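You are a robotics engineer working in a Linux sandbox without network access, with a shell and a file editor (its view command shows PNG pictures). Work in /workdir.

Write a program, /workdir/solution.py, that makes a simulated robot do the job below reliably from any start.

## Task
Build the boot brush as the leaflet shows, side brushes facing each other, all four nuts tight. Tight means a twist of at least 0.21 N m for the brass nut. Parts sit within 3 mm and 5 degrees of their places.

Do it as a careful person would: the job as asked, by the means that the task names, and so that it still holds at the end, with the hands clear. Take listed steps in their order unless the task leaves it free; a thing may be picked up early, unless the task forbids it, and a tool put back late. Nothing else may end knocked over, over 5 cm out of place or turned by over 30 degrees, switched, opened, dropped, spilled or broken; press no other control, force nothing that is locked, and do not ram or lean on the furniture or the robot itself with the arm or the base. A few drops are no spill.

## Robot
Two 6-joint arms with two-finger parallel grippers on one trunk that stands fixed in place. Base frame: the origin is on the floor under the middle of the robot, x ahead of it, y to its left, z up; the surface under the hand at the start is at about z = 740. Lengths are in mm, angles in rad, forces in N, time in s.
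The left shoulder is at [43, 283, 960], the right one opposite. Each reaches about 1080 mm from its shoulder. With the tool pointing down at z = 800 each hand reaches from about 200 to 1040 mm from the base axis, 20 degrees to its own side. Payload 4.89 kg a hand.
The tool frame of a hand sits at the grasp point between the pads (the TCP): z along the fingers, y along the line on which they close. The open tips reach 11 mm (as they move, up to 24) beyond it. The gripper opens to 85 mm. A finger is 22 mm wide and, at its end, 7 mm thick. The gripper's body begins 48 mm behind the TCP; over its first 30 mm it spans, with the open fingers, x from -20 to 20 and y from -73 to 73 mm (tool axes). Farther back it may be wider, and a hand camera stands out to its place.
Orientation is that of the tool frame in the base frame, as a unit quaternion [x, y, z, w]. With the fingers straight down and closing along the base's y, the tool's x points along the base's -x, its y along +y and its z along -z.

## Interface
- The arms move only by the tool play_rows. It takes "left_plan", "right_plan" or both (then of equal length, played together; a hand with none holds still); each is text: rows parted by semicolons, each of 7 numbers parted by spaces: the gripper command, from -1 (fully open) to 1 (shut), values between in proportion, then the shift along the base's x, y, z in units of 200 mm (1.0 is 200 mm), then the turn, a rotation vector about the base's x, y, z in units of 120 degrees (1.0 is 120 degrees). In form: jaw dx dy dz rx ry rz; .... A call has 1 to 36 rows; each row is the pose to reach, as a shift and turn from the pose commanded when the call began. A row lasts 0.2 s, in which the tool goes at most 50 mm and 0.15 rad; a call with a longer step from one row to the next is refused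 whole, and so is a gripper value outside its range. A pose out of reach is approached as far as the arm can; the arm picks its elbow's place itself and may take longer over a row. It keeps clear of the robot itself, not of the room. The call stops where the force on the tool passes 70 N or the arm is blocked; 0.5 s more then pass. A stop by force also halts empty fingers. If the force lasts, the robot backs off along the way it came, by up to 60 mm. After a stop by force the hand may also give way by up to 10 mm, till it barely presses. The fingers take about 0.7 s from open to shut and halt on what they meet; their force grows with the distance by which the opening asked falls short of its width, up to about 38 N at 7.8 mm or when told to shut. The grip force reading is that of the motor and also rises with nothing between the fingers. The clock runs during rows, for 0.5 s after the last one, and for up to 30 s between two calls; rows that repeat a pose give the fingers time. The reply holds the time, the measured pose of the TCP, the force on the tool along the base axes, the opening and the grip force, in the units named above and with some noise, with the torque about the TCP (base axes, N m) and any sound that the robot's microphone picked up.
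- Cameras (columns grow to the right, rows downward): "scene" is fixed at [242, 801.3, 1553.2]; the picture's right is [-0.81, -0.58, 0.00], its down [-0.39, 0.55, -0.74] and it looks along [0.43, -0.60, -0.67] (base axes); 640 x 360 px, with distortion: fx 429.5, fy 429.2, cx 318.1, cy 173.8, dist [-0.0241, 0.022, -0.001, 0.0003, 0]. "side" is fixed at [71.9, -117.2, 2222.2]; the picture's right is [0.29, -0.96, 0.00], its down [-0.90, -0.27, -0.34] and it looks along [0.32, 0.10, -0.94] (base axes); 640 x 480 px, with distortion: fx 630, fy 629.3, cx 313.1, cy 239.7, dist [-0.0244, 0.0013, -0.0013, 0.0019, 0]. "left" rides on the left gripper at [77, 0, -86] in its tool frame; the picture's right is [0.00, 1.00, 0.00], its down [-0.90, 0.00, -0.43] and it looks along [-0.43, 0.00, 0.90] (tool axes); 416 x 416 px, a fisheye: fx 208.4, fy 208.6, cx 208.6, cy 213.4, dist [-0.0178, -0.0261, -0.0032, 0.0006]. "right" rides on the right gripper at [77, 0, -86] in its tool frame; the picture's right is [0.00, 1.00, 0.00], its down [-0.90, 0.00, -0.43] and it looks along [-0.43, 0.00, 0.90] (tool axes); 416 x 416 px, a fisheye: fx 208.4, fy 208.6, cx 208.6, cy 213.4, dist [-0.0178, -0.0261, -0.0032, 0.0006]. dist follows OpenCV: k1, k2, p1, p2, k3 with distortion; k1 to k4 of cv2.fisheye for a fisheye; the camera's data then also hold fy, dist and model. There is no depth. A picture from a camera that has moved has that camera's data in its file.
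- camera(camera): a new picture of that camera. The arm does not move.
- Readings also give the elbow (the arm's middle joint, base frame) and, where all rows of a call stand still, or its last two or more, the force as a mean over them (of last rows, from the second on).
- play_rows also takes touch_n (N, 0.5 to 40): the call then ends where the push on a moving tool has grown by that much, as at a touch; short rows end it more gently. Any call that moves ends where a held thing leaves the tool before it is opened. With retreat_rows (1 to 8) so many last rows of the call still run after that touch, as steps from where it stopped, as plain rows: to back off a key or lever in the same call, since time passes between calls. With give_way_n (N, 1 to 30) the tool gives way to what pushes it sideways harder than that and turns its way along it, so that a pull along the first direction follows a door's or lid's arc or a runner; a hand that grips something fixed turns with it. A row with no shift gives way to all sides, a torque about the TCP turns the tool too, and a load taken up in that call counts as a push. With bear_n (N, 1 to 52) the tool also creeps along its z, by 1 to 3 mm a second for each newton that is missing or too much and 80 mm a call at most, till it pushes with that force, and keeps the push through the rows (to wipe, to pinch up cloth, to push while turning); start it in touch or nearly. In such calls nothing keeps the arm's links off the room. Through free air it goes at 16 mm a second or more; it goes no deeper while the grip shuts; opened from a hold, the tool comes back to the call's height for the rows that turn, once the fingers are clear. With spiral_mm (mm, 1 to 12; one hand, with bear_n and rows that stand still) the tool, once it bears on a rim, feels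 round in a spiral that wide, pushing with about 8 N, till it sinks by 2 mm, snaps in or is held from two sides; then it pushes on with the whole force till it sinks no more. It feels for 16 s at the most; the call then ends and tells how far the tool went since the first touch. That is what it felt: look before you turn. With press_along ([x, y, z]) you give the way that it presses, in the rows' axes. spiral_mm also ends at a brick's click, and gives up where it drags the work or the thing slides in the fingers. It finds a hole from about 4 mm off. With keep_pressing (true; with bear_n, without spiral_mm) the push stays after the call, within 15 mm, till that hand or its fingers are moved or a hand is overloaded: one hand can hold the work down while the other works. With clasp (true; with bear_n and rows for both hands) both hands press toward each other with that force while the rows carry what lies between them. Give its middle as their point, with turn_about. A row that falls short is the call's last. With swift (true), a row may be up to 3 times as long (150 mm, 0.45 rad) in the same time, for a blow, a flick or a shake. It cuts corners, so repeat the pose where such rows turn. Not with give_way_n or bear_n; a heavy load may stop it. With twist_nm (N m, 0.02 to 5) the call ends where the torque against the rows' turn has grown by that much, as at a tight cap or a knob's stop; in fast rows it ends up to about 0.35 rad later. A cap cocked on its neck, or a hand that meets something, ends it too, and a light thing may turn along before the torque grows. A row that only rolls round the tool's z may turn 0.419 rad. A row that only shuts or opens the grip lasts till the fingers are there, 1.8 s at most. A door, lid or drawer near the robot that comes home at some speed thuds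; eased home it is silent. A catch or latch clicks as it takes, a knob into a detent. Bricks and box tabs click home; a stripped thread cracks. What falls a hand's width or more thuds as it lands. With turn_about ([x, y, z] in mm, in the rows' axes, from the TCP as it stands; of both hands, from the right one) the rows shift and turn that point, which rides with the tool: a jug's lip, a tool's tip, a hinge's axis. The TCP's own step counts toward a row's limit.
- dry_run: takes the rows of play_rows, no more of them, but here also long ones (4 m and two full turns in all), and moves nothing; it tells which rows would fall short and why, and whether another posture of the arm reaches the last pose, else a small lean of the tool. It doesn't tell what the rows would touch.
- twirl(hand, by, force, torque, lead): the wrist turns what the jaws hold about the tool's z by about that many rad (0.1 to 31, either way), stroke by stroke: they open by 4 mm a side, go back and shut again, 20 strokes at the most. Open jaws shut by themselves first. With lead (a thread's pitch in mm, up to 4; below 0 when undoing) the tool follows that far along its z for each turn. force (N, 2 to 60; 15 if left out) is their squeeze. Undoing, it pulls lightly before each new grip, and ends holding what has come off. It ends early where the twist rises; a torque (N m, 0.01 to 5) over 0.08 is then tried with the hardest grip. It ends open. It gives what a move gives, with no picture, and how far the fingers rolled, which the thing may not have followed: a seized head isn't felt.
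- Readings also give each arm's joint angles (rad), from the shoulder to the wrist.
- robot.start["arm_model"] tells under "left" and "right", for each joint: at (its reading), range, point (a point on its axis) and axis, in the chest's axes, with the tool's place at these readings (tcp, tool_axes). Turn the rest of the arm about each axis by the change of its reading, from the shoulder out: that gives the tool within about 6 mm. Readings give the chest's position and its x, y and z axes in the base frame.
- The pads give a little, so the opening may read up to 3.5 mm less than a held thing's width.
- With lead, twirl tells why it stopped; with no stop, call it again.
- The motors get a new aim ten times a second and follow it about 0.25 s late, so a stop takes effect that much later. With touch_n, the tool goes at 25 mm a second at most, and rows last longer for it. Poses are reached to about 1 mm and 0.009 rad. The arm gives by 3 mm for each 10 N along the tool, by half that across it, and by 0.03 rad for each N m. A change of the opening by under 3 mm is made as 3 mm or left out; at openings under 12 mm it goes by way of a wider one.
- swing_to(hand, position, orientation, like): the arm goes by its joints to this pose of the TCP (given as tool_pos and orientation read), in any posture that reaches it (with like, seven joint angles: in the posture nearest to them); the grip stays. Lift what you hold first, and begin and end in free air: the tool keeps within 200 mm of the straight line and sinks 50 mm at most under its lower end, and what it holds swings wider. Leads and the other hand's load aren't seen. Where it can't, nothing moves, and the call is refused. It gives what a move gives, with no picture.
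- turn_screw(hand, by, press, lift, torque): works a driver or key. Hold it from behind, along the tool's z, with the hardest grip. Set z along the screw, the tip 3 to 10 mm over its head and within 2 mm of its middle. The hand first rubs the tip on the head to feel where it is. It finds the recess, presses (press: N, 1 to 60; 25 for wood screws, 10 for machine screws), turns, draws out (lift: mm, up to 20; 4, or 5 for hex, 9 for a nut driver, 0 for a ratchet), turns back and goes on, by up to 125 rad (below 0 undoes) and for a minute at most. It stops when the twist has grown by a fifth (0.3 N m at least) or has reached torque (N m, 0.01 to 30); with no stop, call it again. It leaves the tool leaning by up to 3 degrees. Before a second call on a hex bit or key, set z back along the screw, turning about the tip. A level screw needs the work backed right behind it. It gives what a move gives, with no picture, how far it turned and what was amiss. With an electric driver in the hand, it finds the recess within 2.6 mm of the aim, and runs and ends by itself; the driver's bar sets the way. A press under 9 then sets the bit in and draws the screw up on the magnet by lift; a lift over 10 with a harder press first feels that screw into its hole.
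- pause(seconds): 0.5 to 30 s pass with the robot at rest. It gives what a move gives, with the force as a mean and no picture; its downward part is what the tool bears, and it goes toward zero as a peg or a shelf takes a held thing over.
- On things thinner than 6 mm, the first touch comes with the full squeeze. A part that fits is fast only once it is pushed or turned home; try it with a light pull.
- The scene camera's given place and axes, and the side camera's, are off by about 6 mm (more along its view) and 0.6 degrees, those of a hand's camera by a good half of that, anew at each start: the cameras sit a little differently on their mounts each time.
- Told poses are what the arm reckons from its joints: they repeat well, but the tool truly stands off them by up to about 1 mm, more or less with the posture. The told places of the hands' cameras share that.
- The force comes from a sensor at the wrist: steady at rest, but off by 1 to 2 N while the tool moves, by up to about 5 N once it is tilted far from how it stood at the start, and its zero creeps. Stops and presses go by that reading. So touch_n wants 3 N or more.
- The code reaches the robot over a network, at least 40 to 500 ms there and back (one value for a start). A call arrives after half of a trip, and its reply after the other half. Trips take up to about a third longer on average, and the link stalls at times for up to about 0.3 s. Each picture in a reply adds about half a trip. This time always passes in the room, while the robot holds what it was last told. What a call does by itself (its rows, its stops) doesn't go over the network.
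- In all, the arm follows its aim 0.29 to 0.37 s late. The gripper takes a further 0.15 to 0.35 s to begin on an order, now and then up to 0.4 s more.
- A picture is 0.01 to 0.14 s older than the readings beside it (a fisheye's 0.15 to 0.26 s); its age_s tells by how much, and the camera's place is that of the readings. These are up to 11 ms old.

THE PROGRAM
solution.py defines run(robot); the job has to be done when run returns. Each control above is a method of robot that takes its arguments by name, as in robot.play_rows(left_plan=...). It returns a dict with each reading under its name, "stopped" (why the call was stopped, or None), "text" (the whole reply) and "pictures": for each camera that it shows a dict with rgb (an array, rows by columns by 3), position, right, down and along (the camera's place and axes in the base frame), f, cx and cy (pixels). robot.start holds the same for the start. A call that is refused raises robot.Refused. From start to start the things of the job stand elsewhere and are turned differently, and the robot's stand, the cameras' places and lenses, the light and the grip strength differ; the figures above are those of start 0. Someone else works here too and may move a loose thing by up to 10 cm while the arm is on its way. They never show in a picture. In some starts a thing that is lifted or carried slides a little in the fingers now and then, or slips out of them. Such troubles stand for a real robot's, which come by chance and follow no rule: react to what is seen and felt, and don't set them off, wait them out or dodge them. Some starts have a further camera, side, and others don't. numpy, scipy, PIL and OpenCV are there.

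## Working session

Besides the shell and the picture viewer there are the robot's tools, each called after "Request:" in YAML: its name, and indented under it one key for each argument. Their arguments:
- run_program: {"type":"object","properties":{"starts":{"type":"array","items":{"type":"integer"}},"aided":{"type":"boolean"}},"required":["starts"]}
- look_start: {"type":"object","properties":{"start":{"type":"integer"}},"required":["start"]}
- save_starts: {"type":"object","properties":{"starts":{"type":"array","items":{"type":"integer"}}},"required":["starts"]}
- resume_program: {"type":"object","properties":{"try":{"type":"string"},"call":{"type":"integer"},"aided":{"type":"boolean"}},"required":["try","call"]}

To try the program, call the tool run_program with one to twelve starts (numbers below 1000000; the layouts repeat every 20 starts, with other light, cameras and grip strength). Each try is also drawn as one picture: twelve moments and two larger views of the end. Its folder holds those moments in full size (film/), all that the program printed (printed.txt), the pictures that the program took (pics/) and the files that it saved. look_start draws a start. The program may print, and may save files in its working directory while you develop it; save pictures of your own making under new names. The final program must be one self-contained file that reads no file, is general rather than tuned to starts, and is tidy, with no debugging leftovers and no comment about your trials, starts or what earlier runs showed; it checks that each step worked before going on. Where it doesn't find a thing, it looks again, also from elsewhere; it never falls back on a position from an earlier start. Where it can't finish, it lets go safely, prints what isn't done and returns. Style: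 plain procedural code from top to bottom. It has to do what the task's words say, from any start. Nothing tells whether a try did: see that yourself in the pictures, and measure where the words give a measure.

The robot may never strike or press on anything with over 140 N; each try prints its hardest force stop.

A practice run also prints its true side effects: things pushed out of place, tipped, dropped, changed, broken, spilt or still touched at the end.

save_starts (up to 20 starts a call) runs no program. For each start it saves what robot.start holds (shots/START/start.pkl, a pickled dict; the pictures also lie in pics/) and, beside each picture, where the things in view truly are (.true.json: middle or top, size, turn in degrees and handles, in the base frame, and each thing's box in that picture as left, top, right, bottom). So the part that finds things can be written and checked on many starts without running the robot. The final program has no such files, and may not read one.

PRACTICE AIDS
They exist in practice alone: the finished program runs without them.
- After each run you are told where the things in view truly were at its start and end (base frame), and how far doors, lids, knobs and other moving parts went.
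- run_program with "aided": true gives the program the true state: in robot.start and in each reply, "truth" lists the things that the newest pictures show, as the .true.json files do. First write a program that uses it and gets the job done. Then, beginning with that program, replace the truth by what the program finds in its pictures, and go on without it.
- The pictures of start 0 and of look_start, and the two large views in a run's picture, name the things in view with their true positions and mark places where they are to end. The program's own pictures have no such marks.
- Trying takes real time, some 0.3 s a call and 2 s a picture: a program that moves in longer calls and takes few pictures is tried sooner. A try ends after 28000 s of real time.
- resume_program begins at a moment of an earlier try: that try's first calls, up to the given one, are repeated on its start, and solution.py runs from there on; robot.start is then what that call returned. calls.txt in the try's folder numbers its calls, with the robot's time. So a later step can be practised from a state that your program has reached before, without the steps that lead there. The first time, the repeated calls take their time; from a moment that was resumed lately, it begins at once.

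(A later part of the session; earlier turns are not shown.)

```bash
cd /workdir && cat src/20_vision.py
```

```text
# ---------------------------------------------------------------- pictures

def nominal_mount():
    """The hand camera's axes (right, down, along) and place in the hand's frame."""
    mount = frame(-77, 0, 86)
    mount[:3, :3] = [[0, 0.90316, 0.4293], [1, 0, 0], [0, 0.4293, -0.90316]]
    return mount


def make_view(arm, picture, hand, gap):
    """A hand camera's picture, its colours scaled so that the table looks alike in all."""
    rgb = picture["rgb"].astype(np.float32)
    red, green, blue = np.moveaxis(rgb, -1, 0)
    table = (blue > 1.12 * red + 6) & (green > red) & (blue > 50)
    if table.sum() > 500:
        rgb *= (TABLE_COLOUR / np.median(rgb[table], 0)).astype(np.float32)
    hand = hand.copy()
    axes = np.c_[picture["right"], picture["down"], picture["along"]]
    hand[:3, :3] = Rotation.from_matrix(axes @ nominal_mount()[:3, :3].T).as_matrix()
    return SimpleNamespace(
        arm=arm, rgb=rgb, hand=hand, gap=gap, held=[], dist=np.array(picture["dist"]),
        focal=np.array([picture["f"], picture["fy"]]), middle=np.array([picture["cx"], picture["cy"]]))


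def project(view, points):
    """Pixels of points that are given in the camera's frame."""
    across = norm(points[..., :2], axis=-1) + 1e-9
    angle = np.arctan2(across, points[..., 2])
    bend = np.polyval([*view.dist[::-1], 1], np.minimum(angle, 1.3) ** 2)
    return points[..., :2] * (angle * bend / across)[..., None] * view.focal + view.middle


def sample(image, pixels, mode=cv2.INTER_LINEAR):
    pixels = pixels.astype(np.float32)
    return cv2.remap(image, pixels[..., 0], pixels[..., 1], mode)


def in_picture(view, pixels):
    size = np.array(view.rgb.shape[1::-1])
    return norm(pixels - size / 2, axis=-1) < 0.47 * size.min()


def grown(boxes, by):
    return [(middle, half + by) for middle, half in boxes]


def finger_boxes(job, view):
    return boxes_at(inv(job.mount[view.arm]), grown(hand_boxes(view.gap), 1.5))


def own_boxes(job, view):
    """What the hand and its load put in the way of its camera, in the camera's frame."""
    return finger_boxes(job, view) + boxes_at(inv(job.mount[view.arm]), grown(view.held, 2))


def camera_pose(job, view):
    return view.hand @ job.mount[view.arm]


def materials(rgb):
    """For each material, how much each pixel looks like it, from 0 to 1."""
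    red, green, blue = np.moveaxis(rgb, -1, 0)
    total = red + green + blue + 6
    warm, yellow, light = (red - blue) / total, (green - (red + blue) / 2) / total, total / 3

    def over(value, low, high):
        return np.clip((value - low) / (high - low), 0, 1)

    wood = over(warm, 0.0, 0.08) * over(yellow, 0.04, 0.02)
    grey = over(warm, -0.11, -0.075) * over(warm, 0.09, 0.04)
    return {
        "table": over(warm, -0.06, -0.11) * over(light, 30, 50),
        "steel": grey * over(light, 100, 140),
        "paper": over(warm, -0.08, -0.04) * over(warm, 0.14, 0.09) * over(light, 90, 125),
        "brass": over(warm, 0.03, 0.12) * over(yellow, 0.015, 0.04),
        "beech": wood * over(yellow, -0.03, -0.015) * over(light, 70, 100),
        "board": wood * over(yellow, -0.005, -0.02) * over(light, 40, 58),
        "bristle": wood * over(warm, 0.1, 0.17) * over(light, 85, 62),
        "black": over(warm, -0.1, -0.05) * over(warm, 0.2, 0.13) * over(light, 60, 42),
        "hole": over(light, 60, 35),
    }


# ---------------------------------------------------------------- fitting a shape to its edges

def contour(edges, pose):
    """Where the edges run as the camera sees them, the way out from them, and which can show."""
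    corner, face, side = edges[:, :3], edges[:, 3:6], edges[:, 6:9]
    sight = unit(inv(pose)[:3, 3] - corner)
    facing, siding = ((normal * sight).sum(1, keepdims=True) for normal in (face, side))
    bulge = unit(np.where(facing * siding < 0, abs(siding) * face + abs(facing) * side, side))
    sharp = edges[:, 10:11] > 0
    shows = np.where(sharp, facing > 0.1, facing * siding < 0)
    return corner + edges[:, 11:] * (bulge - face - side), np.where(facing > 0, side, face), shows[:, 0]


def find_edges(view, shape, pose, blockers, reach):
    """Seek the shape's edges within reach pixels of where its pose in the camera puts them.

    Returns the points met, their pixels, the way out in the picture, and for all that were
    sought whether they were met and whether they bound the shape's length and its width.
    """
    edges = shape.edges
    points, outward, shows = contour(edges, pose)
    pixels = project(view, moved(pose, points))
    outside = moved(pose, edges[:, :3] + 1.2 * (edges[:, 3:6] + edges[:, 6:9]))
    shows &= in_picture(view, pixels) & ~hidden(outside, grown(boxes_at(pose, shape.boxes), -0.2))
    shows &= ~hidden(outside * np.where(edges[:, 9:10] == UNBLUE, 10, 1), blockers)
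    edges, points, outward, pixels = edges[shows], points[shows], outward[shows], pixels[shows]
    if not len(edges):
        return points, pixels, pixels, np.zeros((0, 3), bool)
    tangent, out = (unit(project(view, moved(pose, points + 0.1 * way)) - pixels)
                    for way in (np.cross(edges[:, 3:6], edges[:, 6:9]), outward))
    normal = tangent[:, ::-1] * [1, -1]
    normal *= np.sign((out * normal).sum(1))[:, None]

    blur = max(0.65, reach / 3.5)
    rim = int(10 * blur)
    steps = np.arange(-4 * reach - rim, 4 * reach + rim + 1) / 4
    grid = pixels[:, None] + normal[:, None] * steps[:, None]
    colours = sum(sample(view.rgb, grid + s * tangent[:, None], cv2.INTER_CUBIC) for s in (-0.7, 0.7)) / 2
    red, blue, shade = colours[..., 0], colours[..., 2], edges[:, 9:10].astype(int)
    profile = np.choose(shade, [red, red - 0.63 * blue, np.minimum(red, blue), -blue])
    fall = -4 * gaussian_filter1d(profile, 4 * blur, axis=1, order=1)
    before, after = np.roll(fall, 1, 1), np.roll(fall, -1, 1)
    table_beyond = np.roll(blue > 1.15 * red + 3, -int(4 * blur + 4), 1)
    peak = ((fall > before) & (fall >= after) & (fall * blur > 2.3) & (abs(steps) <= reach)
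            & (table_beyond | (shade != UNBLUE)))
    best = np.arange(len(edges)), (peak * fall / (1 + 0.7 * (steps / reach) ** 2)).argmax(1)
    offset = steps[best[1]] + ((before - after) / (8 * (before - 2 * fall + after) - 1e-9))[best]
    met, way = peak[best], abs(edges[:, 3:5] + edges[:, 6:8])
    return points[met], (pixels + normal * offset[:, None])[met], normal[met], np.c_[met, way > 0.6]


def fit_edges(views, shape, placing, blockers, spread, reaches):
    """Fit the parameters of placing(x, view), the shape's pose in that view's camera.

    spread is how far each parameter is expected to be from zero. Returns the
    parameters and the match: the share of the edges in view that were met within a pixel,
    lengthwise or across, whichever is less.
    """
    spread = np.array(spread, float)
    x = np.zeros(len(spread))
    for reach in reaches:
        found = [find_edges(view, shape, placing(x, view), blocks, reach)
                 for view, blocks in zip(views, blockers)]

        def misses(at):
            return np.concatenate([((project(view, moved(placing(at, view), points)) - pixels) * normal).sum(1)
                                   for view, (points, pixels, normal, _) in zip(views, found)])

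        miss = misses(x)
        slope = np.stack([(misses(x + d) - miss) / 1e-3 for d in np.diag(spread) * 1e-3], 1)
        step = np.zeros(len(x))
        for _ in range(6):
            weight = 1 / (1 + ((miss + slope @ step) / (0.25 * reach)) ** 2)
            step = -np.linalg.solve(slope.T @ (slope * weight[:, None]) + np.eye(len(x)),
                                    slope.T @ (miss * weight) + x / spread)
        x = x + step * spread
    met, *groups = np.concatenate([f[3] for f in found]).T
    met[met.copy()] = np.abs(misses(x)) < 1
    return x, min(met[group].sum() / max(6, group.sum()) for group in groups)


def boxes_of(things):
    return [part for thing in things if thing.holder is None for part in boxes_at(thing.pose, SHAPES[thing.kind].boxes)]


def others_than(job, *things):
    return [other for other in job.things if not any(other is thing for thing in things)]


def scene_boxes(job, without=()):
    return job.walls + boxes_of(others_than(job, *without))


def blockers_of(job, view, thing):
    others = grown(scene_boxes(job, [thing]), 1)
    return own_boxes(job, view) + boxes_at(inv(camera_pose(job, view)), others)


def fit_standing(job, views, thing, reaches=(7, 4, 2.5, 1.5, 1.5), spread=(10, 10, 0.05, 0.15)):
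    """Refine the place and heading of a thing that stands level. Returns its pose and the match."""
    def placing(x, view):
        return inv(camera_pose(job, view)) @ frame(*x[:3]) @ thing.pose @ frame(yaw=x[3])

    x, match = fit_edges(views, SHAPES[thing.kind], placing,
                         [blockers_of(job, view, thing) for view in views], spread, reaches)
    return frame(*x[:3]) @ thing.pose @ frame(yaw=x[3]), match


def fit_held(job, view, thing):
    """The pose in the hand of a thing just gripped: the fingers centre it, but not along their width."""
    def placing(x, _):
        return inv(job.mount[view.arm]) @ frame(*x) @ thing.pose

    x, _ = fit_edges([view], SHAPES[thing.kind], placing, [finger_boxes(job, view)],
                     (2, 0.1, 0.05, 0.002), (5, 2.5, 1.5, 1.5))
    return frame(*x) @ thing.pose


def fit_mount(job, views, base):
    """Fit the base's pose together with the true seat of the camera that took the views."""
    arm = views[0].arm

    def placing(x, view):
        return inv(camera_pose(job, view) @ frame(*x[4:])) @ frame(*x[:3]) @ base.pose @ frame(yaw=x[3])

    x, match = fit_edges(views, SHAPES["base"], placing, [blockers_of(job, view, base) for view in views],
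                         [10, 10, 5, 0.1, 3, 3, 3, 0.007, 0.007, 0.007], (9, 6, 4, 2.5, 1.5, 1.5))
    return frame(*x[:3]) @ base.pose @ frame(yaw=x[3]), job.mount[arm] @ frame(*x[4:]), match


# ---------------------------------------------------------------- finding things

CELL = 2.5
GRID = np.meshgrid(np.arange(180, 1100, CELL), np.arange(-780, 820, CELL))


def plan_maps(job, views, height):
    """Maps of each material at this height over the table, and of where the air is free."""
    xs, ys = GRID[0][0], GRID[1][:, 0]
    grid = np.stack([*GRID, np.full(GRID[0].shape, job.table + height)], -1)
    sums, weights = {}, np.full(grid.shape[:2], 1e-3, np.float32)
    free = np.zeros(grid.shape[:2], np.float32)
    for view in views:
        camera = camera_pose(job, view)
        near = np.s_[slice(*np.searchsorted(ys, camera[1, 3] + np.array([-420, 420]))),
                     slice(*np.searchsorted(xs, camera[0, 3] + np.array([-420, 420])))]
        points = moved(inv(camera), grid[near])
        pixels = project(view, points)
        steep = (camera[2, 3] - job.table - height) / norm(points, axis=-1)
        weight = sample(view.clear, pixels) * np.clip((steep - 0.66) / 0.34, 0, 1) ** 2
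        for name, likeness in view.materials.items():
            seen = sample(likeness, pixels)
            sums.setdefault(name, np.zeros_like(free))[near] += weight * seen
            if name == "table":
                free[near] = np.maximum(free[near], seen * (weight > 0.02))
        weights[near] += weight
    return {name: total / weights for name, total in sums.items()}, free


def silhouette(view, boxes):
    """The pixels that boxes given in the camera's frame cover."""
    covered = np.zeros(view.rgb.shape[:2], np.uint8)
    for part in boxes:
        cv2.fillConvexPoly(covered, cv2.convexHull(project(view, skin([part], 20)).round().astype(np.int32)), 1)
    return covered > 0


def mark_materials(job, view):
    """Add to a view the materials that it shows and the pixels that the hand leaves clear."""
    view.materials = materials(cv2.GaussianBlur(view.rgb, (0, 0), 0.6))
    rows, columns = np.indices(view.rgb.shape[:2])
    clear = in_picture(view, np.stack([columns, rows], -1)) & ~silhouette(view, own_boxes(job, view))
    view.clear = clear.astype(np.float32)


def stencil(rectangles, yaw, x, y, margin):
    """How far each of the cells x, y lies in the rectangles, grown by the margin and turned by yaw."""
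    along, across = x * np.cos(yaw) + y * np.sin(yaw), y * np.cos(yaw) - x * np.sin(yaw)
    inside = [np.minimum.reduce([along - x0, x1 - along, across - y0, y1 - across])
              for x0, x1, y0, y1 in rectangles]
    return np.clip((np.max(inside, 0) + margin) / CELL + 0.5, 0, 1).astype(np.float32)


def candidates(maps, shape):
    """The places where the maps look most like the shape from above: score, x, y, yaw."""
    rectangles = [face[1] for face in shape.faces]
    radius = int(max(np.hypot(max(-r[0], r[1]), max(-r[2], r[3])) for r in rectangles) / CELL) + 7
    cells = np.meshgrid(*[np.arange(-radius, radius + 1) * CELL] * 2)
    free = maps[min(face[2] for face in shape.faces)][1]
    best, best_yaw = np.zeros_like(free), np.zeros_like(free)

    def mean_under(image, mask):
        return np.maximum(cv2.filter2D(image, -1, mask / mask.sum(), borderType=cv2.BORDER_CONSTANT), 0)

    for yaw in np.radians(shape.yaws):
        shares = [mean_under(maps[height][0][material], stencil([bounds], yaw, *cells, -1.5))
                  for material, bounds, height in shape.faces]
        score = np.sqrt(np.min(shares, 0) * np.mean(shares, 0))
        if all(face[0] != "table" for face in shape.faces):
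            score *= mean_under(free, stencil(rectangles, yaw, *cells, 10) - stencil(rectangles, yaw, *cells, 2.5)) ** 2
        best_yaw[score > best] = yaw
        best = np.maximum(best, score)
    found = []
    for _ in range(shape.count + 3):
        at = np.unravel_index(best.argmax(), best.shape)
        x, y = GRID[0][at], GRID[1][at]
        found.append((best[at], x, y, best_yaw[at]))
        best *= 1 - stencil(rectangles, best_yaw[at], GRID[0] - x, GRID[1] - y, 10)
    return found


def nearest_views(job, views, pose, count=3):
    return sorted(views, key=lambda view: norm((camera_pose(job, view) @ frame(z=80) - pose)[:2, 3]))[:count]


def overlaps(job, thing):
    """Whether the thing would stand inside another one."""
    others = scene_boxes(job, [thing])
    return distance(skin(boxes_at(thing.pose, grown(SHAPES[thing.kind].boxes, -2)), 6), others) < 0


def missing(job, kind):
    return SHAPES[kind].count - sum(thing.kind == kind for thing in job.things)


def new_thing(kind, pose):
    """A thing in the room; while a hand holds it, its pose is given in that hand's frame.

    Its lie tells which way up it rests, and is None as long as that is in doubt.
    """
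    return SimpleNamespace(kind=kind, pose=pose, lie="upright", holder=None, seat=None, home=None, width=None)


def forget(job, thing):
    job.things = others_than(job, thing)


def put_at(job, thing, pose):
    """Note a thing's new pose; what is built on the base goes along with it."""
    if thing is job.base:
        for other in job.things:
            if other.seat is not None:
                other.pose = pose @ inv(thing.pose) @ other.pose
    thing.pose = pose


def find_base(job, views):
    """Note where the views show the base. Returns whether they do."""
    shape, fits, before = SHAPES["base"], [], job.base.pose
    for _, x, y, yaw in candidates({BOARD_TOP: plan_maps(job, views, BOARD_TOP)}, shape):
        for flip in shape.flips:
            put_at(job, job.base, frame(x, y, job.table, yaw) @ flip)
            fits.append(fit_standing(job, nearest_views(job, views, job.base.pose), job.base))
    pose, match = max(fits, key=lambda fit: fit[1])
    put_at(job, job.base, pose if match > 0.35 else before)
    return match > 0.35


def check_things(job, views):
    """Forget the loose things that the views do not show upright in their places."""
    for thing in job.things:
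        if thing is not job.base and thing.seat is None:
            thing.pose = at_height(thing.pose, job.table)
            pose, match = fit_standing(job, nearest_views(job, views, thing.pose), thing)
            if match > 0.5 and thing.lie == "upright":
                thing.pose = pose
            else:
                forget(job, thing)


def find_standing(job, views, kinds):
    """Add the missing things of these kinds that the views show standing upright."""
    shapes = {kind: SHAPES[kind] for kind in kinds if missing(job, kind)}
    maps = {height: plan_maps(job, views, height)
            for height in {face[2] for shape in shapes.values() for face in shape.faces}}
    found = []
    for kind, shape in shapes.items():
        for score, x, y, yaw in candidates(maps, shape):
            for flip in shape.flips:
                thing = new_thing(kind, frame(x, y, job.table, yaw) @ flip)
                if score > 0.1 and not overlaps(job, thing):
                    thing.pose, match = fit_standing(job, nearest_views(job, views, thing.pose), thing)
                    found.append((match * score ** 0.3, thing))
    for merit, thing in sorted(found, key=lambda entry: -entry[0]):
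        if merit > 0.35 and missing(job, thing.kind) and not overlaps(job, thing):
            job.things.append(thing)


def find_table(job, views):
    """Note the table top as a box, and the room beyond its ends and its far edge as walls."""
    seen = (plan_maps(job, views, 0)[0]["table"] > 0.7).astype(np.uint8)
    _, labels, sizes, _ = cv2.connectedComponentsWithStats(cv2.erode(seen, np.ones((5, 5), np.uint8)))
    top = labels == 1 + sizes[1:, cv2.CC_STAT_AREA].argmax()
    middle, size, degrees = cv2.minAreaRect(np.c_[GRID[0][top], GRID[1][top]].astype(np.float32))
    quarters = round(degrees / 90)
    x, y = np.roll(size, quarters) / 2
    pose = frame(*middle, job.table, np.radians(degrees - 90 * quarters))
    job.top = boxes_at(pose, [box(-x, x, -y, y, -20, 0)])
    job.walls = boxes_at(pose, [box(x + 25, x + 600, -y - 600, y + 600, 0, 1000)]
                         + [box(-x - 500, x + 25, s * (y + 100), s * (y + 600), 0, 1000) for s in (-1, 1)])
```

```bash
cd /workdir && cat src/25_fallen.py src/30_motion.py
```

```text
# ---------------------------------------------------------------- finding a part that has fallen
# It may lie in any way, so it is painted over the pictures, piece by piece, till it covers what they show.

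def block(x, y0, y1, z0, z1):
    return np.array([(a, b, c) for a in (-x, x) for b in (y0, y1) for c in (z0, z1)], float)


def drum(x, radius, z0, z1):
    return np.concatenate([circle(x, 0, z, radius, 0, 12)[:, :3] for z in (z0, z1)])


# The corners and the material of each convex piece, in their order along the axis that is given first.
PIECES = {
    "sole brush": (2, [(block(55, -18, 18, 0, 14), "beech"), (block(50, -16.5, 16.5, 14, 40), "bristle")]),
    "heel bar": (2, [(drum(x, 3, 0, 0), "hole") for x in (-45, 45)] + [(block(60, -8, 8, 0, 33), "steel")]),
    "cheek": (1, [(block(70, -16, -1, 0, 105), "beech"), (block(70, -1, 16, 0, 45), "beech")]
              + [(block(20, -1, 16, 45, 105) + (x, 0, 0), "beech") for x in (-50, 50)]),
    "side brush": (1, [(block(36, -6, 6, 0, 59), "board"), (block(25, 6, 38, 4, 55), "black")]),
    "top rail": (2, [(block(70, -16, 16, 0, 8), "steel")]),
    "nut": (2, [(drum(0, 8.5, 0, 4), "brass"), (drum(0, 14.7, 4, 14), "brass")]),
}
CORNERS = {kind: np.concatenate([corners for corners, _ in pieces]) for kind, (_, pieces) in PIECES.items()}
WOODS = {"beech", "board", "bristle"}
TAKEN_FOR = {"sole brush": WOODS, "cheek": WOODS, "side brush": {"board", "bristle", "black"}, "nut": {"brass"},
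             "heel bar": {"steel"}, "top rail": {"steel"}, "leaflet": WOODS | {"steel", "black", "brass"}}
LIES = {"upright": frame(), "upside down": frame(roll=np.pi),
        "face up": frame(roll=np.pi / 2), "face down": frame(roll=-np.pi / 2),
        "on one end": frame(pitch=np.pi / 2), "on the other end": frame(pitch=-np.pi / 2)}
PATCH = np.meshgrid(*[np.arange(-125, 126, 1.25)] * 2)


def middle_of(kind):
    return (CORNERS[kind].min(0) + CORNERS[kind].max(0)) / 2


def size_of(kind):
    return np.ptp(CORNERS[kind], axis=0)


def heights_of(kind, pose):
    return moved(pose, CORNERS[kind])[:, 2]


def lie_of(pose):
    return max(LIES, key=lambda lie: LIES[lie][2, :3] @ pose[2, :3])


def laid(kind, turn, x, y, z):
    """The part's pose when it is turned so, with its middle over x, y and its lowest point at z."""
    pose = turn @ frame(*-middle_of(kind))
    return frame(x - turn[0, 3], y - turn[1, 3], z - heights_of(kind, pose).min()) @ pose


def flipped(kind, pose, axis):
    """The pose after a half turn about one of the part's own axes through its middle."""
    return pose @ frame(*middle_of(kind), *np.eye(3)[2 - axis] * np.pi) @ frame(*-middle_of(kind))


def evidence(job, view, thing):
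    """For each material of a part, how far each pixel speaks for or against the part showing there."""
    def covered(boxes, by):
        return silhouette(view, boxes_at(inv(camera_pose(job, view)), grown(boxes, by)))

    like, others, (board, *studs) = view.materials, others_than(job, thing, job.base), boxes_of([job.base])
    open_view = (view.clear > 0) & covered(job.top, -4) & ~covered(studs, 2)
    taken, on_board = covered(boxes_of(others), 1.5), covered([board], -2)
    on_table = ~taken & ~covered([board], 2.5)
    signs = {}
    for name in {name for _, name in PIECES[thing.kind][1]}:
        alike = covered(boxes_of(other for other in others if name in TAKEN_FOR[other.kind]), 3)
        signs[name] = open_view * (3 * like[name] if name == "hole" else np.select(
            [taken, on_board, on_table],
            [~alike * like[name] ** 2 / 2, like[name] - like["board"], (1 - like["table"]) * (0.4 + 0.6 * like[name]) - like["table"]]))
    return signs


def stare(job, view, thing):
    """The evidence of a view, redrawn as if the camera were aimed at the thing: that camera, its range, the evidence."""
    into, aim = inv(camera_pose(job, view)), np.eye(4)
    sight = moved(into @ thing.pose, middle_of(thing.kind))
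    aim[:3, :3] = Rotation.align_vectors([sight], [(0, 0, 1)])[0].as_matrix()
    pixels = project(view, moved(aim, np.dstack([*PATCH, np.full(PATCH[0].shape, norm(sight))])))
    return inv(aim) @ into, norm(sight), {name: sample(sign, pixels) for name, sign in evidence(job, view, thing).items()}


def cover(stares, kind, pose):
    """The area in mm2 that speaks for the part having this pose, less what speaks against it, as a mean of the views."""
    axis, pieces = PIECES[kind]
    total = 0.0
    for into, reach, signs in stares:
        canvas, seen = np.zeros(PATCH[0].shape, np.uint8), into @ pose
        order = -1 if seen[:3, axis] @ seen[:3, 3] > 0 else 1
        for number, (corners, name) in list(enumerate(pieces, 1))[::order]:
            points = moved(seen, corners)
            spots = ((points[:, :2] * reach / points[:, 2:] + 125) * 16 / 1.25).astype(np.int32)
            if name == "steel":
                cv2.fillConvexPoly(canvas, cv2.convexHull(spots), 0, shift=4)
                spots = spots[np.argsort(corners @ pose[2, :3])[-4:]]
            cv2.fillConvexPoly(canvas, cv2.convexHull(spots), number, shift=4)
        total += sum(signs[name][canvas == number].sum() for number, (_, name) in enumerate(pieces, 1))
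    return total * 1.25 ** 2 / len(stares)


def nudge(stares, kind, pose, steps, floor=None):
    """Shift and turn the pose while that makes it cover more; it may also lean and rise if a floor is given."""
    lever, longest = norm(size_of(kind)) / 2, pose[:2, np.argmax(norm(pose[:2, :3], axis=0) * size_of(kind))]
    spot = frame(*moved(pose, middle_of(kind)), np.arctan2(longest[1], longest[0]))
    x, ways = np.array([0, 0, 0, heights_of(kind, pose).min(), 0, 0]), np.eye(6)[:6 if floor else 3]

    def posed(at):
        shift = spot @ frame(*at[:2], 0, *at[[2, 4, 5]] / lever)
        return laid(kind, shift @ inv(spot) @ pose, *shift[:2, 3], max(at[3], floor or 0))

    best = cover(stares, kind, pose)
    for step in steps:
        for _ in range(12):
            before = best
            for shift in np.r_[ways, -ways] * step:
                score = cover(stares, kind, posed(x + shift))
                if score > best:
                    best, x = score, x + shift
            if best == before:
                break
    return best, posed(x)


def fit_fallen(job, views, thing):
    """How a part lies that is near the thing's pose. Returns the match, 1 being a full view of it, and the pose."""
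    kind, stares = thing.kind, [stare(job, view, thing) for view in views]
    x, y, _ = moved(thing.pose, middle_of(kind))
    below = scene_boxes(job, [thing])
    grounds = [job.table + h for h in (BOARD_TOP, BOARD_TOP + 40) if distance(np.array([[x, y, job.table + h - 5]]), below) < 8]
    level = []
    for ground in [job.table] + grounds:
        for lie in LIES.values():
            poses = [laid(kind, frame(yaw=yaw) @ lie, x, y, ground) for yaw in np.arange(24) * np.pi / 12]
            best = np.argmax([cover(stares, kind, pose) for pose in poses])
            level += [nudge(stares, kind, poses[(best + k) % 24], (8, 3)) for k in (0, 6, 12, 18)]
    fits = []
    for _, pose in sorted(level, key=lambda fit: -fit[0])[:6]:
        fits.append(nudge(stares, kind, pose, (1.5, 0.6)))
        area, pose = nudge(stares, kind, pose, (5, 2, 0.8), job.table)
        propped = distance(skin(boxes_at(pose, SHAPES[kind].boxes), 6), below) < 6
        fits.append((area - (1.5 if propped else 5) * np.sqrt(abs(area)), pose))
    _, pose = max(fits, key=lambda fit: fit[0])
    area, pose = max((nudge(stares, kind, turned, (0.6, 0.3)) for turned in
                      [pose] + [flipped(kind, pose, axis) for axis in range(3)]), key=lambda fit: fit[0])
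    return area / np.prod(size_of(kind)) ** (2 / 3), pose


def turns_left(kind, lie):
    """How many quarter turns it takes to stand a part up from this lie."""
    if lie == "upright" or (lie == "upside down" and kind in ("side brush", "top rail")):
        return 0
    if (kind, lie) == ("cheek", "face down"):
        return 3
    return 1 if "end" in lie or ("face" in lie and kind in ("cheek", "side brush", "nut")) else 2


def settle_lie(job, views, thing, pose):
    """Name the way in which a part lies in this pose, and square it up with the table unless it is propped on something."""
    kind, before = thing.kind, thing.pose
    if kind == "nut":
        pose = pose @ frame(yaw=np.arctan2(pose[2, 1], pose[2, 0]))
    if lie_of(pose) == "upside down" and not turns_left(kind, "upside down"):
        pose = flipped(kind, pose, 1)
    lie, (x, y, _) = lie_of(pose), moved(pose, middle_of(kind))
    thing.lie, thing.pose = lie, laid(kind, frame(yaw=coords(pose @ inv(LIES[lie]))[3]) @ LIES[lie], x, y, job.table)
    if LIES[lie][2, :3] @ pose[2, :3] < 0.99 or heights_of(kind, pose).min() > job.table + 4 or overlaps(job, thing):
        thing.lie, thing.pose = "propped", pose
    elif kind == "nut" and "end" not in lie:
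        thing.pose = frame(x, y, job.table)
        wheel_lower_by = job.table - fit_standing(job, views, thing, spread=(3, 3, 4, 0.01))[0][2, 3]
        thing.lie = "upside down" if wheel_lower_by > 2.8 else "upright"
        thing.pose = laid(kind, frame(yaw=np.arctan2(before[1, 0], before[0, 0])) @ LIES[thing.lie], x, y, job.table)


def sightings(job, views, kind):
    """The places where the views show most of a part's materials that no known thing accounts for."""
    marked, found, size = [], [], size_of(kind)
    for view in views:
        signs = [sign for name, sign in evidence(job, view, new_thing(kind, None)).items() if name != "hole"]
        marked.append(SimpleNamespace(**{**vars(view), "materials": {
            "table": view.materials["table"], "part": np.max(signs, 0).clip(0) ** 2}}))
    maps = [plan_maps(job, marked, height) for height in (6, 18, 33, 50, 75)]
    score = np.max([cv2.GaussianBlur(shares["part"] * (1 - free), (0, 0), np.median(size) / 3 / CELL)
                    for shares, free in maps], 0)
    while len(found) < 3 and score.max() > 0.02:
        at = np.unravel_index(score.argmax(), score.shape)
        found.append((GRID[0][at], GRID[1][at]))
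        score *= np.hypot(GRID[0] - GRID[0][at], GRID[1] - GRID[1][at]) > max(50, 0.7 * size.max())
    return found


def find_fallen(job, views):
    """Add the missing parts that the views show in any lie, the plainest first."""
    while True:
        things = [new_thing(kind, laid(kind, frame(), x, y, job.table))
                  for kind in PIECES if missing(job, kind) for x, y in sightings(job, views, kind)]
        fits = [(*fit_fallen(job, nearest_views(job, views, thing.pose, 4), thing), thing) for thing in things]
        match, pose, thing = max(fits, key=lambda fit: fit[0], default=(0, None, None))
        if match < 0.15:
            return
        thing.pose, thing.lie = pose, None
        job.things.append(thing)


# ---------------------------------------------------------------- moving the arms

class Trouble(Exception):
    """A step did not work out."""


def hand_pose(job, arm):
    pose = frame(*job.read[arm + "_tool_pos"])
    pose[:3, :3] = Rotation.from_quat(job.read[arm + "_orientation"]).as_matrix() @ np.diag([-1.0, 1, -1])
    return pose


def gap_of(job, arm):
    return job.read[arm + "_finger_gap"]


def play(job, arm, poses, **options):
    """Play the poses as rows. Returns why the robot stopped short, or None."""
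    for first in range(0, len(poses), 20):
        aim, rows = job.aim[arm], []
        for pose in poses[first:first + 20]:
            turn = Rotation.from_matrix(pose[:3, :3] @ aim[:3, :3].T).as_rotvec() / (2 * np.pi / 3)
            rows.append(" ".join(f"{v:.5f}" for v in (job.jaw[arm], *(pose - aim)[:3, 3] / 200, *turn)))
        job.read = job.robot.play_rows(**{arm + "_plan": ";".join(rows)}, **options)
        job.aim[arm] = hand_pose(job, arm) if job.read["stopped"] else pose
        load = held_by(job, arm)
        if load and gap_of(job, arm) < load.width - 6:
            forget(job, load)
            raise Trouble(f"the {load.kind} slipped out of the {arm} hand")
        if job.read["stopped"]:
            return job.read["stopped"]
    return None


def set_gap(job, arm, gap):
    """Open the fingers to this gap; at 0 they shut with their whole force."""
    job.jaw[arm] = float(np.clip(1 - gap / 42.6, -1, 1))
    play(job, arm, [job.aim[arm]])


def azimuth(arm, position):
    """The direction in which the arm stretches to hold its hand over this position."""
    x, y = position[0] - 60, position[1] - ARMS[arm] * 420
    return np.arctan2(y, x) + ARMS[arm] * np.arcsin(min(1, 133 / np.hypot(x, y)))


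def wrist_of(pose):
    return moved(pose, (0, 0, 242))


def wrist_turn(arm, pose):
    return wrap(coords(pose)[3] - azimuth(arm, wrist_of(pose)))


def tilt_of(pose):
    return np.arccos(np.clip(pose[2, 2], -1, 1))


def between(arm, start, end, step=45.0):
    """Row poses along the straight line, the wrist turning within its range."""
    a, b = coords(start), coords(end)
    for row, pose in ((a, start), (b, end)):
        row[3] = wrist_turn(arm, pose) + azimuth(arm, wrist_of(pose)) - azimuth(arm, row)

    def rows(count):
        return [row + (0, 0, 0, azimuth(arm, row), 0, 0) for row in np.linspace(a, b, count + 1)]

    swing = 20 * np.abs(np.diff(rows(20), axis=0))[:, 3:].sum(1).max()
    return [frame(*row) for row in rows(int(max(norm(b[:3] - a[:3]) / step, swing / 0.13)) + 1)[1:]]


def move(job, arm, *goals, step=45.0, rest=0):
    """Go through the goals in straight lines, through air that should be free."""
    poses = [job.aim[arm]]
    for goal in goals:
        if len(poses) == 1 or not np.allclose(goal, poses[-1]):
            poses += between(arm, poses[-1], goal, step)
    stopped = play(job, arm, poses[1:] + poses[-1:] * rest)
    if stopped or norm((hand_pose(job, arm) - poses[-1])[:3, 3]) > 4:
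        job.aim[arm] = hand_pose(job, arm)
        raise Trouble(f"the {arm} hand did not get through: {stopped or 'out of reach'}")


def held_by(job, arm):
    return next((thing for thing in job.things if thing.holder == arm), None)


def load_boxes(job, arm):
    thing = held_by(job, arm)
    return boxes_at(thing.pose, SHAPES[thing.kind].boxes) if thing else []


def take_view(job, arm, settle=False):
    if settle:
        play(job, arm, [job.aim[arm]] * 2)
    picture = job.robot.camera(camera=arm)["pictures"][arm]
    view = make_view(arm, picture, hand_pose(job, arm), gap_of(job, arm))
    view.held = load_boxes(job, arm)
    return view


# ---------------------------------------------------------------- keeping clear

SURVEY_HEIGHT, TALLEST_PART = 315.0, 105.0
SURVEY_SHIFTS = [(0, 0), (70, 110), (-110, -60)]


UPPER_ARM, FOREARM = 425.0, 392.0


def arm_frames(arm, pose):
    """For this pose of the hand: the plane in which the arm stretches, and the wrist's frame, x away from the forearm."""
    plane = frame(60, ARMS[arm] * 420, 960, azimuth(arm, wrist_of(pose)))
    along = unit(np.cross(plane[:3, 1], pose[:3, 2]))
    wrist = np.eye(4)
    wrist[:3] = np.c_[along, plane[:3, 1], np.cross(along, plane[:3, 1]), wrist_of(pose)]
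    return plane, wrist


def forearm_end(arm, pose):
    """How far out from the shoulder and how far above it the forearm ends."""
    plane, wrist = arm_frames(arm, pose)
    return moved(inv(plane) @ wrist, (-100, 0, 0))[[0, 2]]


def stretch(arm, pose):
    return norm(forearm_end(arm, pose))


def in_reach(arm, pose, spare=15):
    """Whether the arm can take this pose, clear of its own shoulder and of the other arm."""
    tilt, ends = tilt_of(pose), np.array([pose[:2, 3], wrist_of(pose)[:2]]) * (1, ARMS[arm])
    return (tilt < 0.96 and 145 + 30 * tilt + spare < stretch(arm, pose) < UPPER_ARM + FOREARM - spare
            and abs(wrist_turn(arm, pose)) < 2.85 - 0.15 * tilt and (ends > (200, -310)).all()
            and norm(ends[1] - (60, 420)) > 235 + spare and norm(ends - (60, -420), axis=1).min() > 325 + spare)


@lru_cache
def finger_skin(gap):
    return skin(hand_boxes(gap), 6)


def hand_skin(gap, load=()):
    return np.r_[finger_skin(gap), skin([*load, *WRIST_BOXES], 8)]


WRIST_SKIN = skin([box(-160, 45, -55, 55, -60, 58), box(-160, -45, 55, 180, -60, 58)], 15)
FOREARM_SKIN = skin([box(-FOREARM, 0, -48, 48, -48, 48), box(-FOREARM - 60, -FOREARM + 60, -200, 50, -62, 62)], 15)


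def arm_skin(arm, pose):
    """Points all over the wrist, the forearm and the elbow."""
    (plane, wrist), (x, z), mirror = arm_frames(arm, pose), forearm_end(arm, pose), (1, ARMS[arm], 1)
    bend = np.arccos(np.clip((x * x + z * z + FOREARM ** 2 - UPPER_ARM ** 2) / (2 * FOREARM * np.hypot(x, z)), -1, 1))
    forearm = plane @ frame(x, 0, z, pitch=bend - np.arctan2(z, x))
    return np.r_[moved(wrist, WRIST_SKIN * mirror), moved(forearm, FOREARM_SKIN * mirror)]


def least_gap(points, obstacles, least):
    """The least distance of the points from the obstacles, if that is less than the one given."""
    low, high = points.min(0), points.max(0)
    for middle, half in obstacles:
        extent = np.abs(middle[:3, :3]) @ half + max(least, 0)
        if (middle[:3, 3] + extent > low).all() and (middle[:3, 3] - extent < high).all():
            near = points[(np.abs(points - middle[:3, 3]) < extent).all(1)]
            if len(near):
                least = min(least, distance(near, [(middle, half)]))
    return least


def clearance(job, arm, pose, points, obstacles):
    """How far the hand's points and the arm keep from the obstacles, 40 at most."""
    return least_gap(moved(pose, points), obstacles, least_gap(arm_skin(arm, pose), obstacles + job.top, 48) - 8)


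def lowest_level(job, arm, start, end, low, points):
    """The lowest height from low up at which the hand gets from start to end with room to spare."""
    obstacles = scene_boxes(job) + job.top
    if norm((end - start)[:2, 3]) > 120:
        obstacles.append(box(0, 1500, -1000, 1000, job.table, job.table + TALLEST_PART))
    for z in np.arange(low, job.table + 480, 15):
        way = between(arm, at_height(start, z), at_height(end, z), 25)
        if not all(in_reach(arm, pose, 5) for pose in [at_height(start, z), *way]):
            break
        if all(clearance(job, arm, pose, points, obstacles) > 20 for pose in way):
            return z
    return None


def follow(job, arm, way, rest):
    """Go along the way; a load is lifted slowly to its first point."""
    if held_by(job, arm) and way[0][2, 3] > job.aim[arm][2, 3] + 1:
        move(job, arm, way[0], step=18)
    move(job, arm, *way, rest=rest)


def travel(job, arm, goal, rest=0):
    """Go up, across and down to the goal, if need be by way of a place nearer to the robot."""
    start, points = job.aim[arm], hand_skin(gap_of(job, arm), load_boxes(job, arm))
    if norm((goal - start)[:2]) < 1.5:
        return move(job, arm, goal, rest=rest)
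    z = lowest_level(job, arm, start, goal, max(start[2, 3], goal[2, 3]), points)
    if z:
        return follow(job, arm, [at_height(start, z), at_height(goal, z), goal], rest)
    for x in (650, 500, 380):
        for y in (start[1, 3], goal[1, 3], ARMS[arm] * 250):
            hub = frame(x, y, 0, azimuth(arm, (x, y)) + (wrist_turn(arm, start) + wrist_turn(arm, goal)) / 2)
            z = lowest_level(job, arm, start, hub, start[2, 3], points)
            then = z and lowest_level(job, arm, hub, goal, goal[2, 3], points)
            if then:
                return follow(job, arm, [at_height(start, z), at_height(hub, z), at_height(hub, then),
                                         at_height(goal, then), goal], rest)
    raise Trouble(f"no clear way for the {arm} hand")


def rise(job, arm):
    """Take the hand straight up, as far toward the height for looking round as it can go."""
    start = job.aim[arm]
    for z in np.arange(job.table + SURVEY_HEIGHT, start[2, 3], -15):
        if in_reach(arm, at_height(start, z), 5):
            return move(job, arm, at_height(start, z), step=20)


def park(job, arm):
    goal = frame(370, ARMS[arm] * 500, job.table + SURVEY_HEIGHT)
    if norm((job.aim[arm] - goal)[:3, 3]) > 5:
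        travel(job, arm, goal)


def make_room(job, arm):
    """Take the other hand out of this one's way."""
    park(job, next(other for other in ARMS if other != arm))


def give_of(job, arm):
    """How far the hand is held up above where it is told to be: a measure of how hard it bears."""
    return (hand_pose(job, arm) - job.aim[arm])[2, 3]


def lower(job, arm, goal, force, step=2.0):
    """Go slowly down to the goal, or till the hand bears on something. Returns how far above the goal it stays."""
    for _ in range(8):
        if not play(job, arm, between(arm, job.aim[arm], goal, step), touch_n=force):
            break
        play(job, arm, [at_height(job.aim[arm], max(job.aim[arm][2, 3] - 3.5, goal[2, 3]))] * 2)
        if give_of(job, arm) > 1.6:
            break
    z = hand_pose(job, arm)[2, 3]
    if give_of(job, arm) > 1:
        play(job, arm, [at_height(job.aim[arm], z - 0.4)])
    return z - goal[2, 3]


def land(job, arm, goal, points, within):
    """Come down on the goal again and again till these points of the hand are within so much of it."""
    aim = goal
    for attempt in range(10):
        move(job, arm, *[raised(aim, 3)] * (attempt > 0), aim, rest=1)
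        miss = (moved(hand_pose(job, arm), points) - moved(goal, points))[:, :2]
        if norm(miss, axis=1).max() < within * (1 + 0.1 * attempt):
            break
        error = coords(hand_pose(job, arm)) - coords(goal)
        aim = frame(*(coords(aim) - 0.4 * np.r_[error[:2], 0, wrap(error[3]), 0, 0]))
```

```bash
cd /workdir && sed -n 1,300p src/40_job.py
```

```text
# ---------------------------------------------------------------- looking round

def can_look_from(job, arm, pose):
    points = hand_skin(gap_of(job, arm), load_boxes(job, arm))
    return in_reach(arm, pose) and clearance(job, arm, pose, points, scene_boxes(job)) > 20


def views_from(job, arm, poses):
    """Pictures from those of the poses that the hand can take."""
    views = []
    for pose in poses:
        if can_look_from(job, arm, pose):
            travel(job, arm, pose, rest=3)
            views.append(take_view(job, arm))
            mark_materials(job, views[-1])
    return views


def survey(job, shift):
    """Pictures of the whole table from above, by both hands."""
    views = []
    for arm, side in ARMS.items():
        make_room(job, arm)
        spots = np.add([(470, 450), (750, 450), (750, 270), (730, 90), (470, 90), (470, 270)], shift)
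        views += views_from(job, arm, [frame(x, side * y, job.table + SURVEY_HEIGHT) for x, y in spots])
    return views


def calibrate(job, arm):
    """Find how the camera sits on the hand, from views all round the base."""
    x, y, _ = moved(job.base.pose, (0, -14, 0))
    make_room(job, arm)
    stances = ((-2, 0, 210, 0), (-1, 20, 260, 0.3), (0, 0, 210, 0), (0, 90, 220, -0.45), (1, 20, 260, 0.3), (2, 0, 210, 0))
    views = views_from(job, arm, [frame(x, y, job.table + height, yaw + azimuth(arm, (x, y))) @ frame(-back, pitch=pitch)
                                  for yaw, back, height, pitch in stances])
    pose, mount, match = fit_mount(job, views, job.base) if len(views) > 2 else (None, None, 0)
    if match < 0.7:
        raise Trouble("the base does not look as it should")
    job.base.pose, job.mount[arm] = pose, mount
    job.calibrated[arm] = pose[2, 3]
    job.table = np.mean(list(job.calibrated.values()))


def inspect(job, thing):
    """Take a camera round a part to see just how it lies, and forget the part if it is not there."""
    x, y, _ = moved(thing.pose, middle_of(thing.kind))
    top, tours = max(heights_of(thing.kind, thing.pose).max(), job.table + 35), {arm: [] for arm in ARMS}
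    for arm, (yaw, back) in product(ARMS, ((-2.3, 70), (-0.8, 70), (0, -40), (0.8, 70), (2.3, 70))):
        poses = [frame(x, y, top + height, yaw + azimuth(arm, (x, y))) @ frame(-back) for height in (60, 110, 170)]
        tours[arm] += [pose for pose in poses if can_look_from(job, arm, pose)][:1]
    arm = max(ARMS, key=lambda arm: (len(tours[arm]), ARMS[arm] * y))
    make_room(job, arm)
    set_gap(job, arm, 85)
    views = views_from(job, arm, tours[arm])
    match, pose = fit_fallen(job, views, thing) if views else (0, None)
    if match < 0.22:
        forget(job, thing)
    else:
        settle_lie(job, views, thing, pose)


def inspect_doubtful(job):
    for thing in job.things:
        if thing.lie in (None, "propped"):
            inspect(job, thing)


def take_stock(job):
    """Free both hands and find everything on the table anew, from other places too if need be."""
    free_hands(job)
    views, untouched = [], len(job.calibrated) < len(ARMS)
    for shift in SURVEY_SHIFTS:
        views += survey(job, shift)
        find_table(job, views)
        if not find_base(job, views):
            continue
        if len(job.calibrated) < len(ARMS):
            find_standing(job, views, SHAPES)
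            for arm in reversed(ARMS):
                calibrate(job, arm)
        leaflets = [thing for thing in job.things if thing.kind == "leaflet"]
        check_things(job, views)
        find_standing(job, views, SHAPES if untouched else ["leaflet"])
        job.things += leaflets[:missing(job, "leaflet")]
        find_fallen(job, views)
        inspect_doubtful(job)
        if not any(missing(job, kind) for kind in SHAPES):
            break
    if not job.calibrated:
        raise Trouble("the base is nowhere to be seen")


def look_at(job, arm, thing, poses):
    """Measure where a thing stands, and make sure that the last view still agrees. Returns the views."""
    views = views_from(job, arm, poses)
    if not views:
        raise Trouble(f"no view of the {thing.kind}")
    pose, match = fit_standing(job, views, thing)
    put_at(job, thing, pose)
    last_pose, last_match = fit_standing(job, views[-1:], thing)
    if min(match, last_match) < 0.25 or norm((last_pose - pose)[:3, 3]) > 4:
        raise Trouble(f"the {thing.kind} is not where it was")
    return views


# ---------------------------------------------------------------- picking up and setting down

def new_grip(pose, width, gap, lies=("upright",), merit=0.0):
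    """The hand's pose on a part, what lies between the fingers, how far they open before,
    and the lies in which the part can be set down. Only a scoop has a path that leads to it."""
    return SimpleNamespace(pose=pose, width=width, gap=min(85, gap), lies=lies, merit=merit, path=[pose], home=frame())


def holds(y, z, width, turns, back=0.0, margin=14.0):
    return [new_grip(frame(0, y, z, np.radians(turn)) @ frame(back), width, width + margin) for turn in turns]


def handling(grips, entry, guides, short=0, carrier=None):
    """How a part is fitted.

    grips: how it is held. entry: how far over its seat it first meets its guides. guides: how far
    out the points lie that must line up. short: how far over its seat the fingers have to let it
    go. carrier: the kind of part by which its seat is measured, if not by the base alone.
    """
    return SimpleNamespace(grips=grips, entry=entry, guides=guides, short=short, carrier=carrier)


HANDLING = {
    "sole brush": handling(holds(0, 28, 36, (0, 180), back=8), entry=10, guides=35),
    "heel bar": handling(holds(0, 32, 16, (0, 180)), entry=16, guides=45),
    "cheek": handling(holds(-8.5, 99, 15, (0, 180), margin=12), entry=130, guides=55),
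    "side brush": handling(holds(0, 61, 72, (90, 270)), entry=60, guides=36, short=17, carrier="cheek"),
    "top rail": handling(holds(0, 24.4, 32, (0, 180)), entry=25, guides=55),
    "nut": handling(holds(0, 26.5, 30, range(0, 360, 45)), entry=17, guides=0, carrier="top rail"),
}

# Where a part can be pinched just to move it: a box of it, and the axis along which the fingers close on that.
PINCHES = {
    "sole brush": [(box(-50, 50, -17.3, 17.3, 0, 40), axis) for axis in (1, 2)],
    "heel bar": [(box(-60, 60, -8, 8, 0, 33), axis) for axis in (1, 2)],
    "cheek": [(box(-25, 25, -16, -1, 45, 105), 1), (box(-70, 70, -16, 16, 0, 45), 1)]
    + [(box(30 * s, 70 * s, y, 16, z, 105), axis) for s in (-1, 1) for y, z, axis in ((-16, 0, 1), (-1, 45, 0))],
    "side brush": [(box(-36, 36, -6, 6, 0, 59), 0), (box(-25, 25, -6, 38, 4, 55), 1), (box(-25, 25, 6, 38, 4, 55), 2)],
    "top rail": [(box(-70, 70, -16, 16, 0, 8), axis) for axis in (1, 2)],
    "nut": [(boxes_at(frame(yaw=k * np.pi / 4), [box(-3, 3, -15, 15, 4, 14)])[0], 1) for k in range(4)],
}
LEANS = [np.radians(quarter + more) for quarter in range(0, 360, 90) for more in (0, 22, 37, 45, 53, 68)]


@lru_cache
def hand_corners(*gaps):
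    return skin([part for gap in gaps for part in hand_boxes(gap)] + grown(WRIST_BOXES, 5), 500)


def pinch_at(kind, pinch, approach, slide):
    """The deepest grip on a pinch box from this side that keeps clear of the part itself, and
    of the table in each lie in which the hand then points down. None if the pads get too little hold."""
    (middle, half), axis = pinch
    grid = np.stack(np.meshgrid(*[np.arange(0.5 - h, h) if k != axis else 0 for k, h in enumerate(half)]), -1)
    face = moved(inv(approach) @ middle, grid.reshape(-1, 3))
    x, top = face[face[:, 2] > face[:, 2].max() - 0.1].mean(0)[[0, 2]]
    width = 2 * half[axis]
    gap, tip = min(85, width + 14), tip_reach(width)
    pose, lies = approach @ frame(x + slide, 0, top + tip - 36), []
    for lie, turn in LIES.items():
        hand = laid(kind, turn, 0, 0, 0) @ pose
        if tilt_of(hand) < 0.96 and abs(hand[2, 1]) < 0.01:
            pose = pose @ frame(z=max(0, 2.5 - moved(hand, hand_corners(width, gap))[:, 2].min()) / hand[2, 2])
            lies.append(lie)
    while lies:
        spots = moved(inv(pose) @ approach, face)
        under = spots[(abs(spots[:, 0]) < 11) & (spots[:, 2] > -tip) & (spots[:, 2] < 30 - tip)]
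        if len(under) < min(75, 0.4 * len(face), 3 * size_of(kind).min()):
            break
        if all(distance(moved(pose, finger_skin(opening)), SHAPES[kind].boxes) > room
               for opening, room in ((gap, 3), (width + 3, 0.4))):
            merit = (5 * min(1, len(under) / min(300, len(face))) - abs(under[:, 0].mean()) / 4
                     - norm(moved(pose, under.mean(0)) - middle_of(kind)) / 12
                     - 4 * max(tilt_of(LIES[lie] @ pose) for lie in lies))
            return new_grip(pose, width, gap, lies, merit)
        pose = pose @ frame(z=3)
    return None


@lru_cache
def spare_grips(kind):
    """Grips from all sides that do for moving a part, and for turning it from one of their lies into another."""
    grips, slides = [], np.linspace(-1, 1, 11) * max(11, size_of(kind).max() / 4)
    for pinch, lean, camera in product(PINCHES[kind], LEANS, (0, np.pi)):
        closing = [frame(yaw=np.pi / 2), frame(), frame(roll=np.pi / 2)][pinch[1]]
        approach = pinch[0][0] @ closing @ frame(pitch=lean) @ frame(yaw=camera)
        grips += [pinch_at(kind, pinch, approach, slide) for slide in slides]
    return sorted(filter(None, grips), key=lambda grip: -grip.merit)


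def tipped(angle):
    """A cheek's turn about the lower edge of its pocket side."""
    return frame(y=16, roll=angle) @ frame(y=-16)


def scoops():
    """Grips for a cheek that lies on its pocket and is too wide for the fingers: one of them
    hooks in under the pocket's wall and tips the cheek up till the wall lies between the pads."""
    grips = []
    for angle in np.radians((40, 47, 54)):
        for grip in holds(-8.5, 112.5, 15, (0, 180), margin=37):
            end, finger = tipped(angle) @ grip.pose, moved(tipped(angle), (0, grip.gap / 2 - 8.5, 105))
            edges = [(0, -1, 108)] + [moved(tipped(part), (0, -1, 105)) for part in np.linspace(0, angle - 0.2, 6)]
            grip.path = [frame(*edge - finger) @ end for edge in edges] + [end]
            grip.home, grip.merit = tipped(np.pi / 2), -30 * angle
            grips.append(grip)
    return grips


def drawn_up(pose, by):
    """The hand's pose when it is drawn upward by so much, the fingers keeping to their planes."""
    return frame(*by * unit((0, 0, 1) - pose[2, 1] * pose[:3, 1])) @ pose


def room_at(job, arm, pose, gap, load=(), without=()):
    """The hand's clearance on its way down to the pose; below zero if it is out of reach."""
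    way = [drawn_up(pose, by) for by in (0, 30, 60, 100)]
    if not all(in_reach(arm, at) for at in way):
        return -50
    points, obstacles = hand_skin(gap, load), scene_boxes(job, without) + grown(job.walls, 20)
    return min(clearance(job, arm, at, points, obstacles) for at in way)


def whim(job):
    """A random addition to a merit, so that after a setback another way gets its turn."""
    return job.setbacks * job.dice.normal()


def pick(job, arm, thing, grip):
    make_room(job, arm)
    lie, thing.lie = thing.lie, None
    if lie == "upright":
        set_gap(job, arm, 85)
        above = frame(*coords(raised(thing.pose @ grip.pose, 65))[:4])
        if not any(can_look_from(job, arm, pose) for pose in (above, raised(above, 60))):
            above = raised(above, 70)
        look_at(job, arm, thing, [above @ frame(60, z=30), raised(above, 60), above])
    path = [thing.pose @ pose for pose in grip.path]
    goal = path[-1]
    set_gap(job, arm, grip.gap)
    travel(job, arm, drawn_up(path[0], 65))
    if lower(job, arm, path[0], 6, 4) > 2:
        raise Trouble(f"the fingers met something on their way down to the {thing.kind}")
    if len(path) > 1:
        move(job, arm, *path[1:], step=5)
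    land(job, arm, goal, [(0, 0, 0)], 0.5)
    set_gap(job, arm, 0)
    if abs(gap_of(job, arm) - grip.width) > 3.5:
        set_gap(job, arm, grip.gap)
        raise Trouble(f"the fingers did not close on the {thing.kind}")
    x, _, z, _, pitch, _ = coords(inv(hand_pose(job, arm)) @ goal)
    thing.home, thing.width = thing.pose @ grip.home, gap_of(job, arm)
    thing.pose, thing.holder = frame(x, 0, z, pitch=pitch) @ inv(grip.pose), arm
    if any(grip is other for other in HANDLING[thing.kind].grips):
        thing.pose = fit_held(job, take_view(job, arm), thing)
    move(job, arm, raised(goal, 25), step=15, rest=2)
    check_hold(job, arm)
    thing.lie = lie


def check_hold(job, arm):
    thing = held_by(job, arm)
    if abs(gap_of(job, arm) - thing.width) > 1.5:
        raise Trouble(f"the {thing.kind} has slid in the fingers")


def set_down(job, arm, place):
    """Stand what the hand holds on the table, feeling for the touch."""
    thing = held_by(job, arm)
    goal = place @ inv(thing.pose)
    make_room(job, arm)
    travel(job, arm, raised(goal, 45))
    lower(job, arm, raised(goal, -5), 6)
    thing.pose, thing.holder = place, None
    set_gap(job, arm, min(85, thing.width + 12))
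    move(job, arm, raised(job.aim[arm], 65), step=15)


def free_hands(job):
    """Put what the hands hold back where it came from, and raise them."""
    for arm in ARMS:
        if held_by(job, arm):
            set_down(job, arm, held_by(job, arm).home)
    for arm in ARMS:
        rise(job, arm)
        set_gap(job, arm, 85)


def over_table(job, point, margin):
    middle, half = job.top[0]
    return (np.abs(moved(inv(middle), (*point[:2], 0)))[:2] < half[:2] - margin).all()
```

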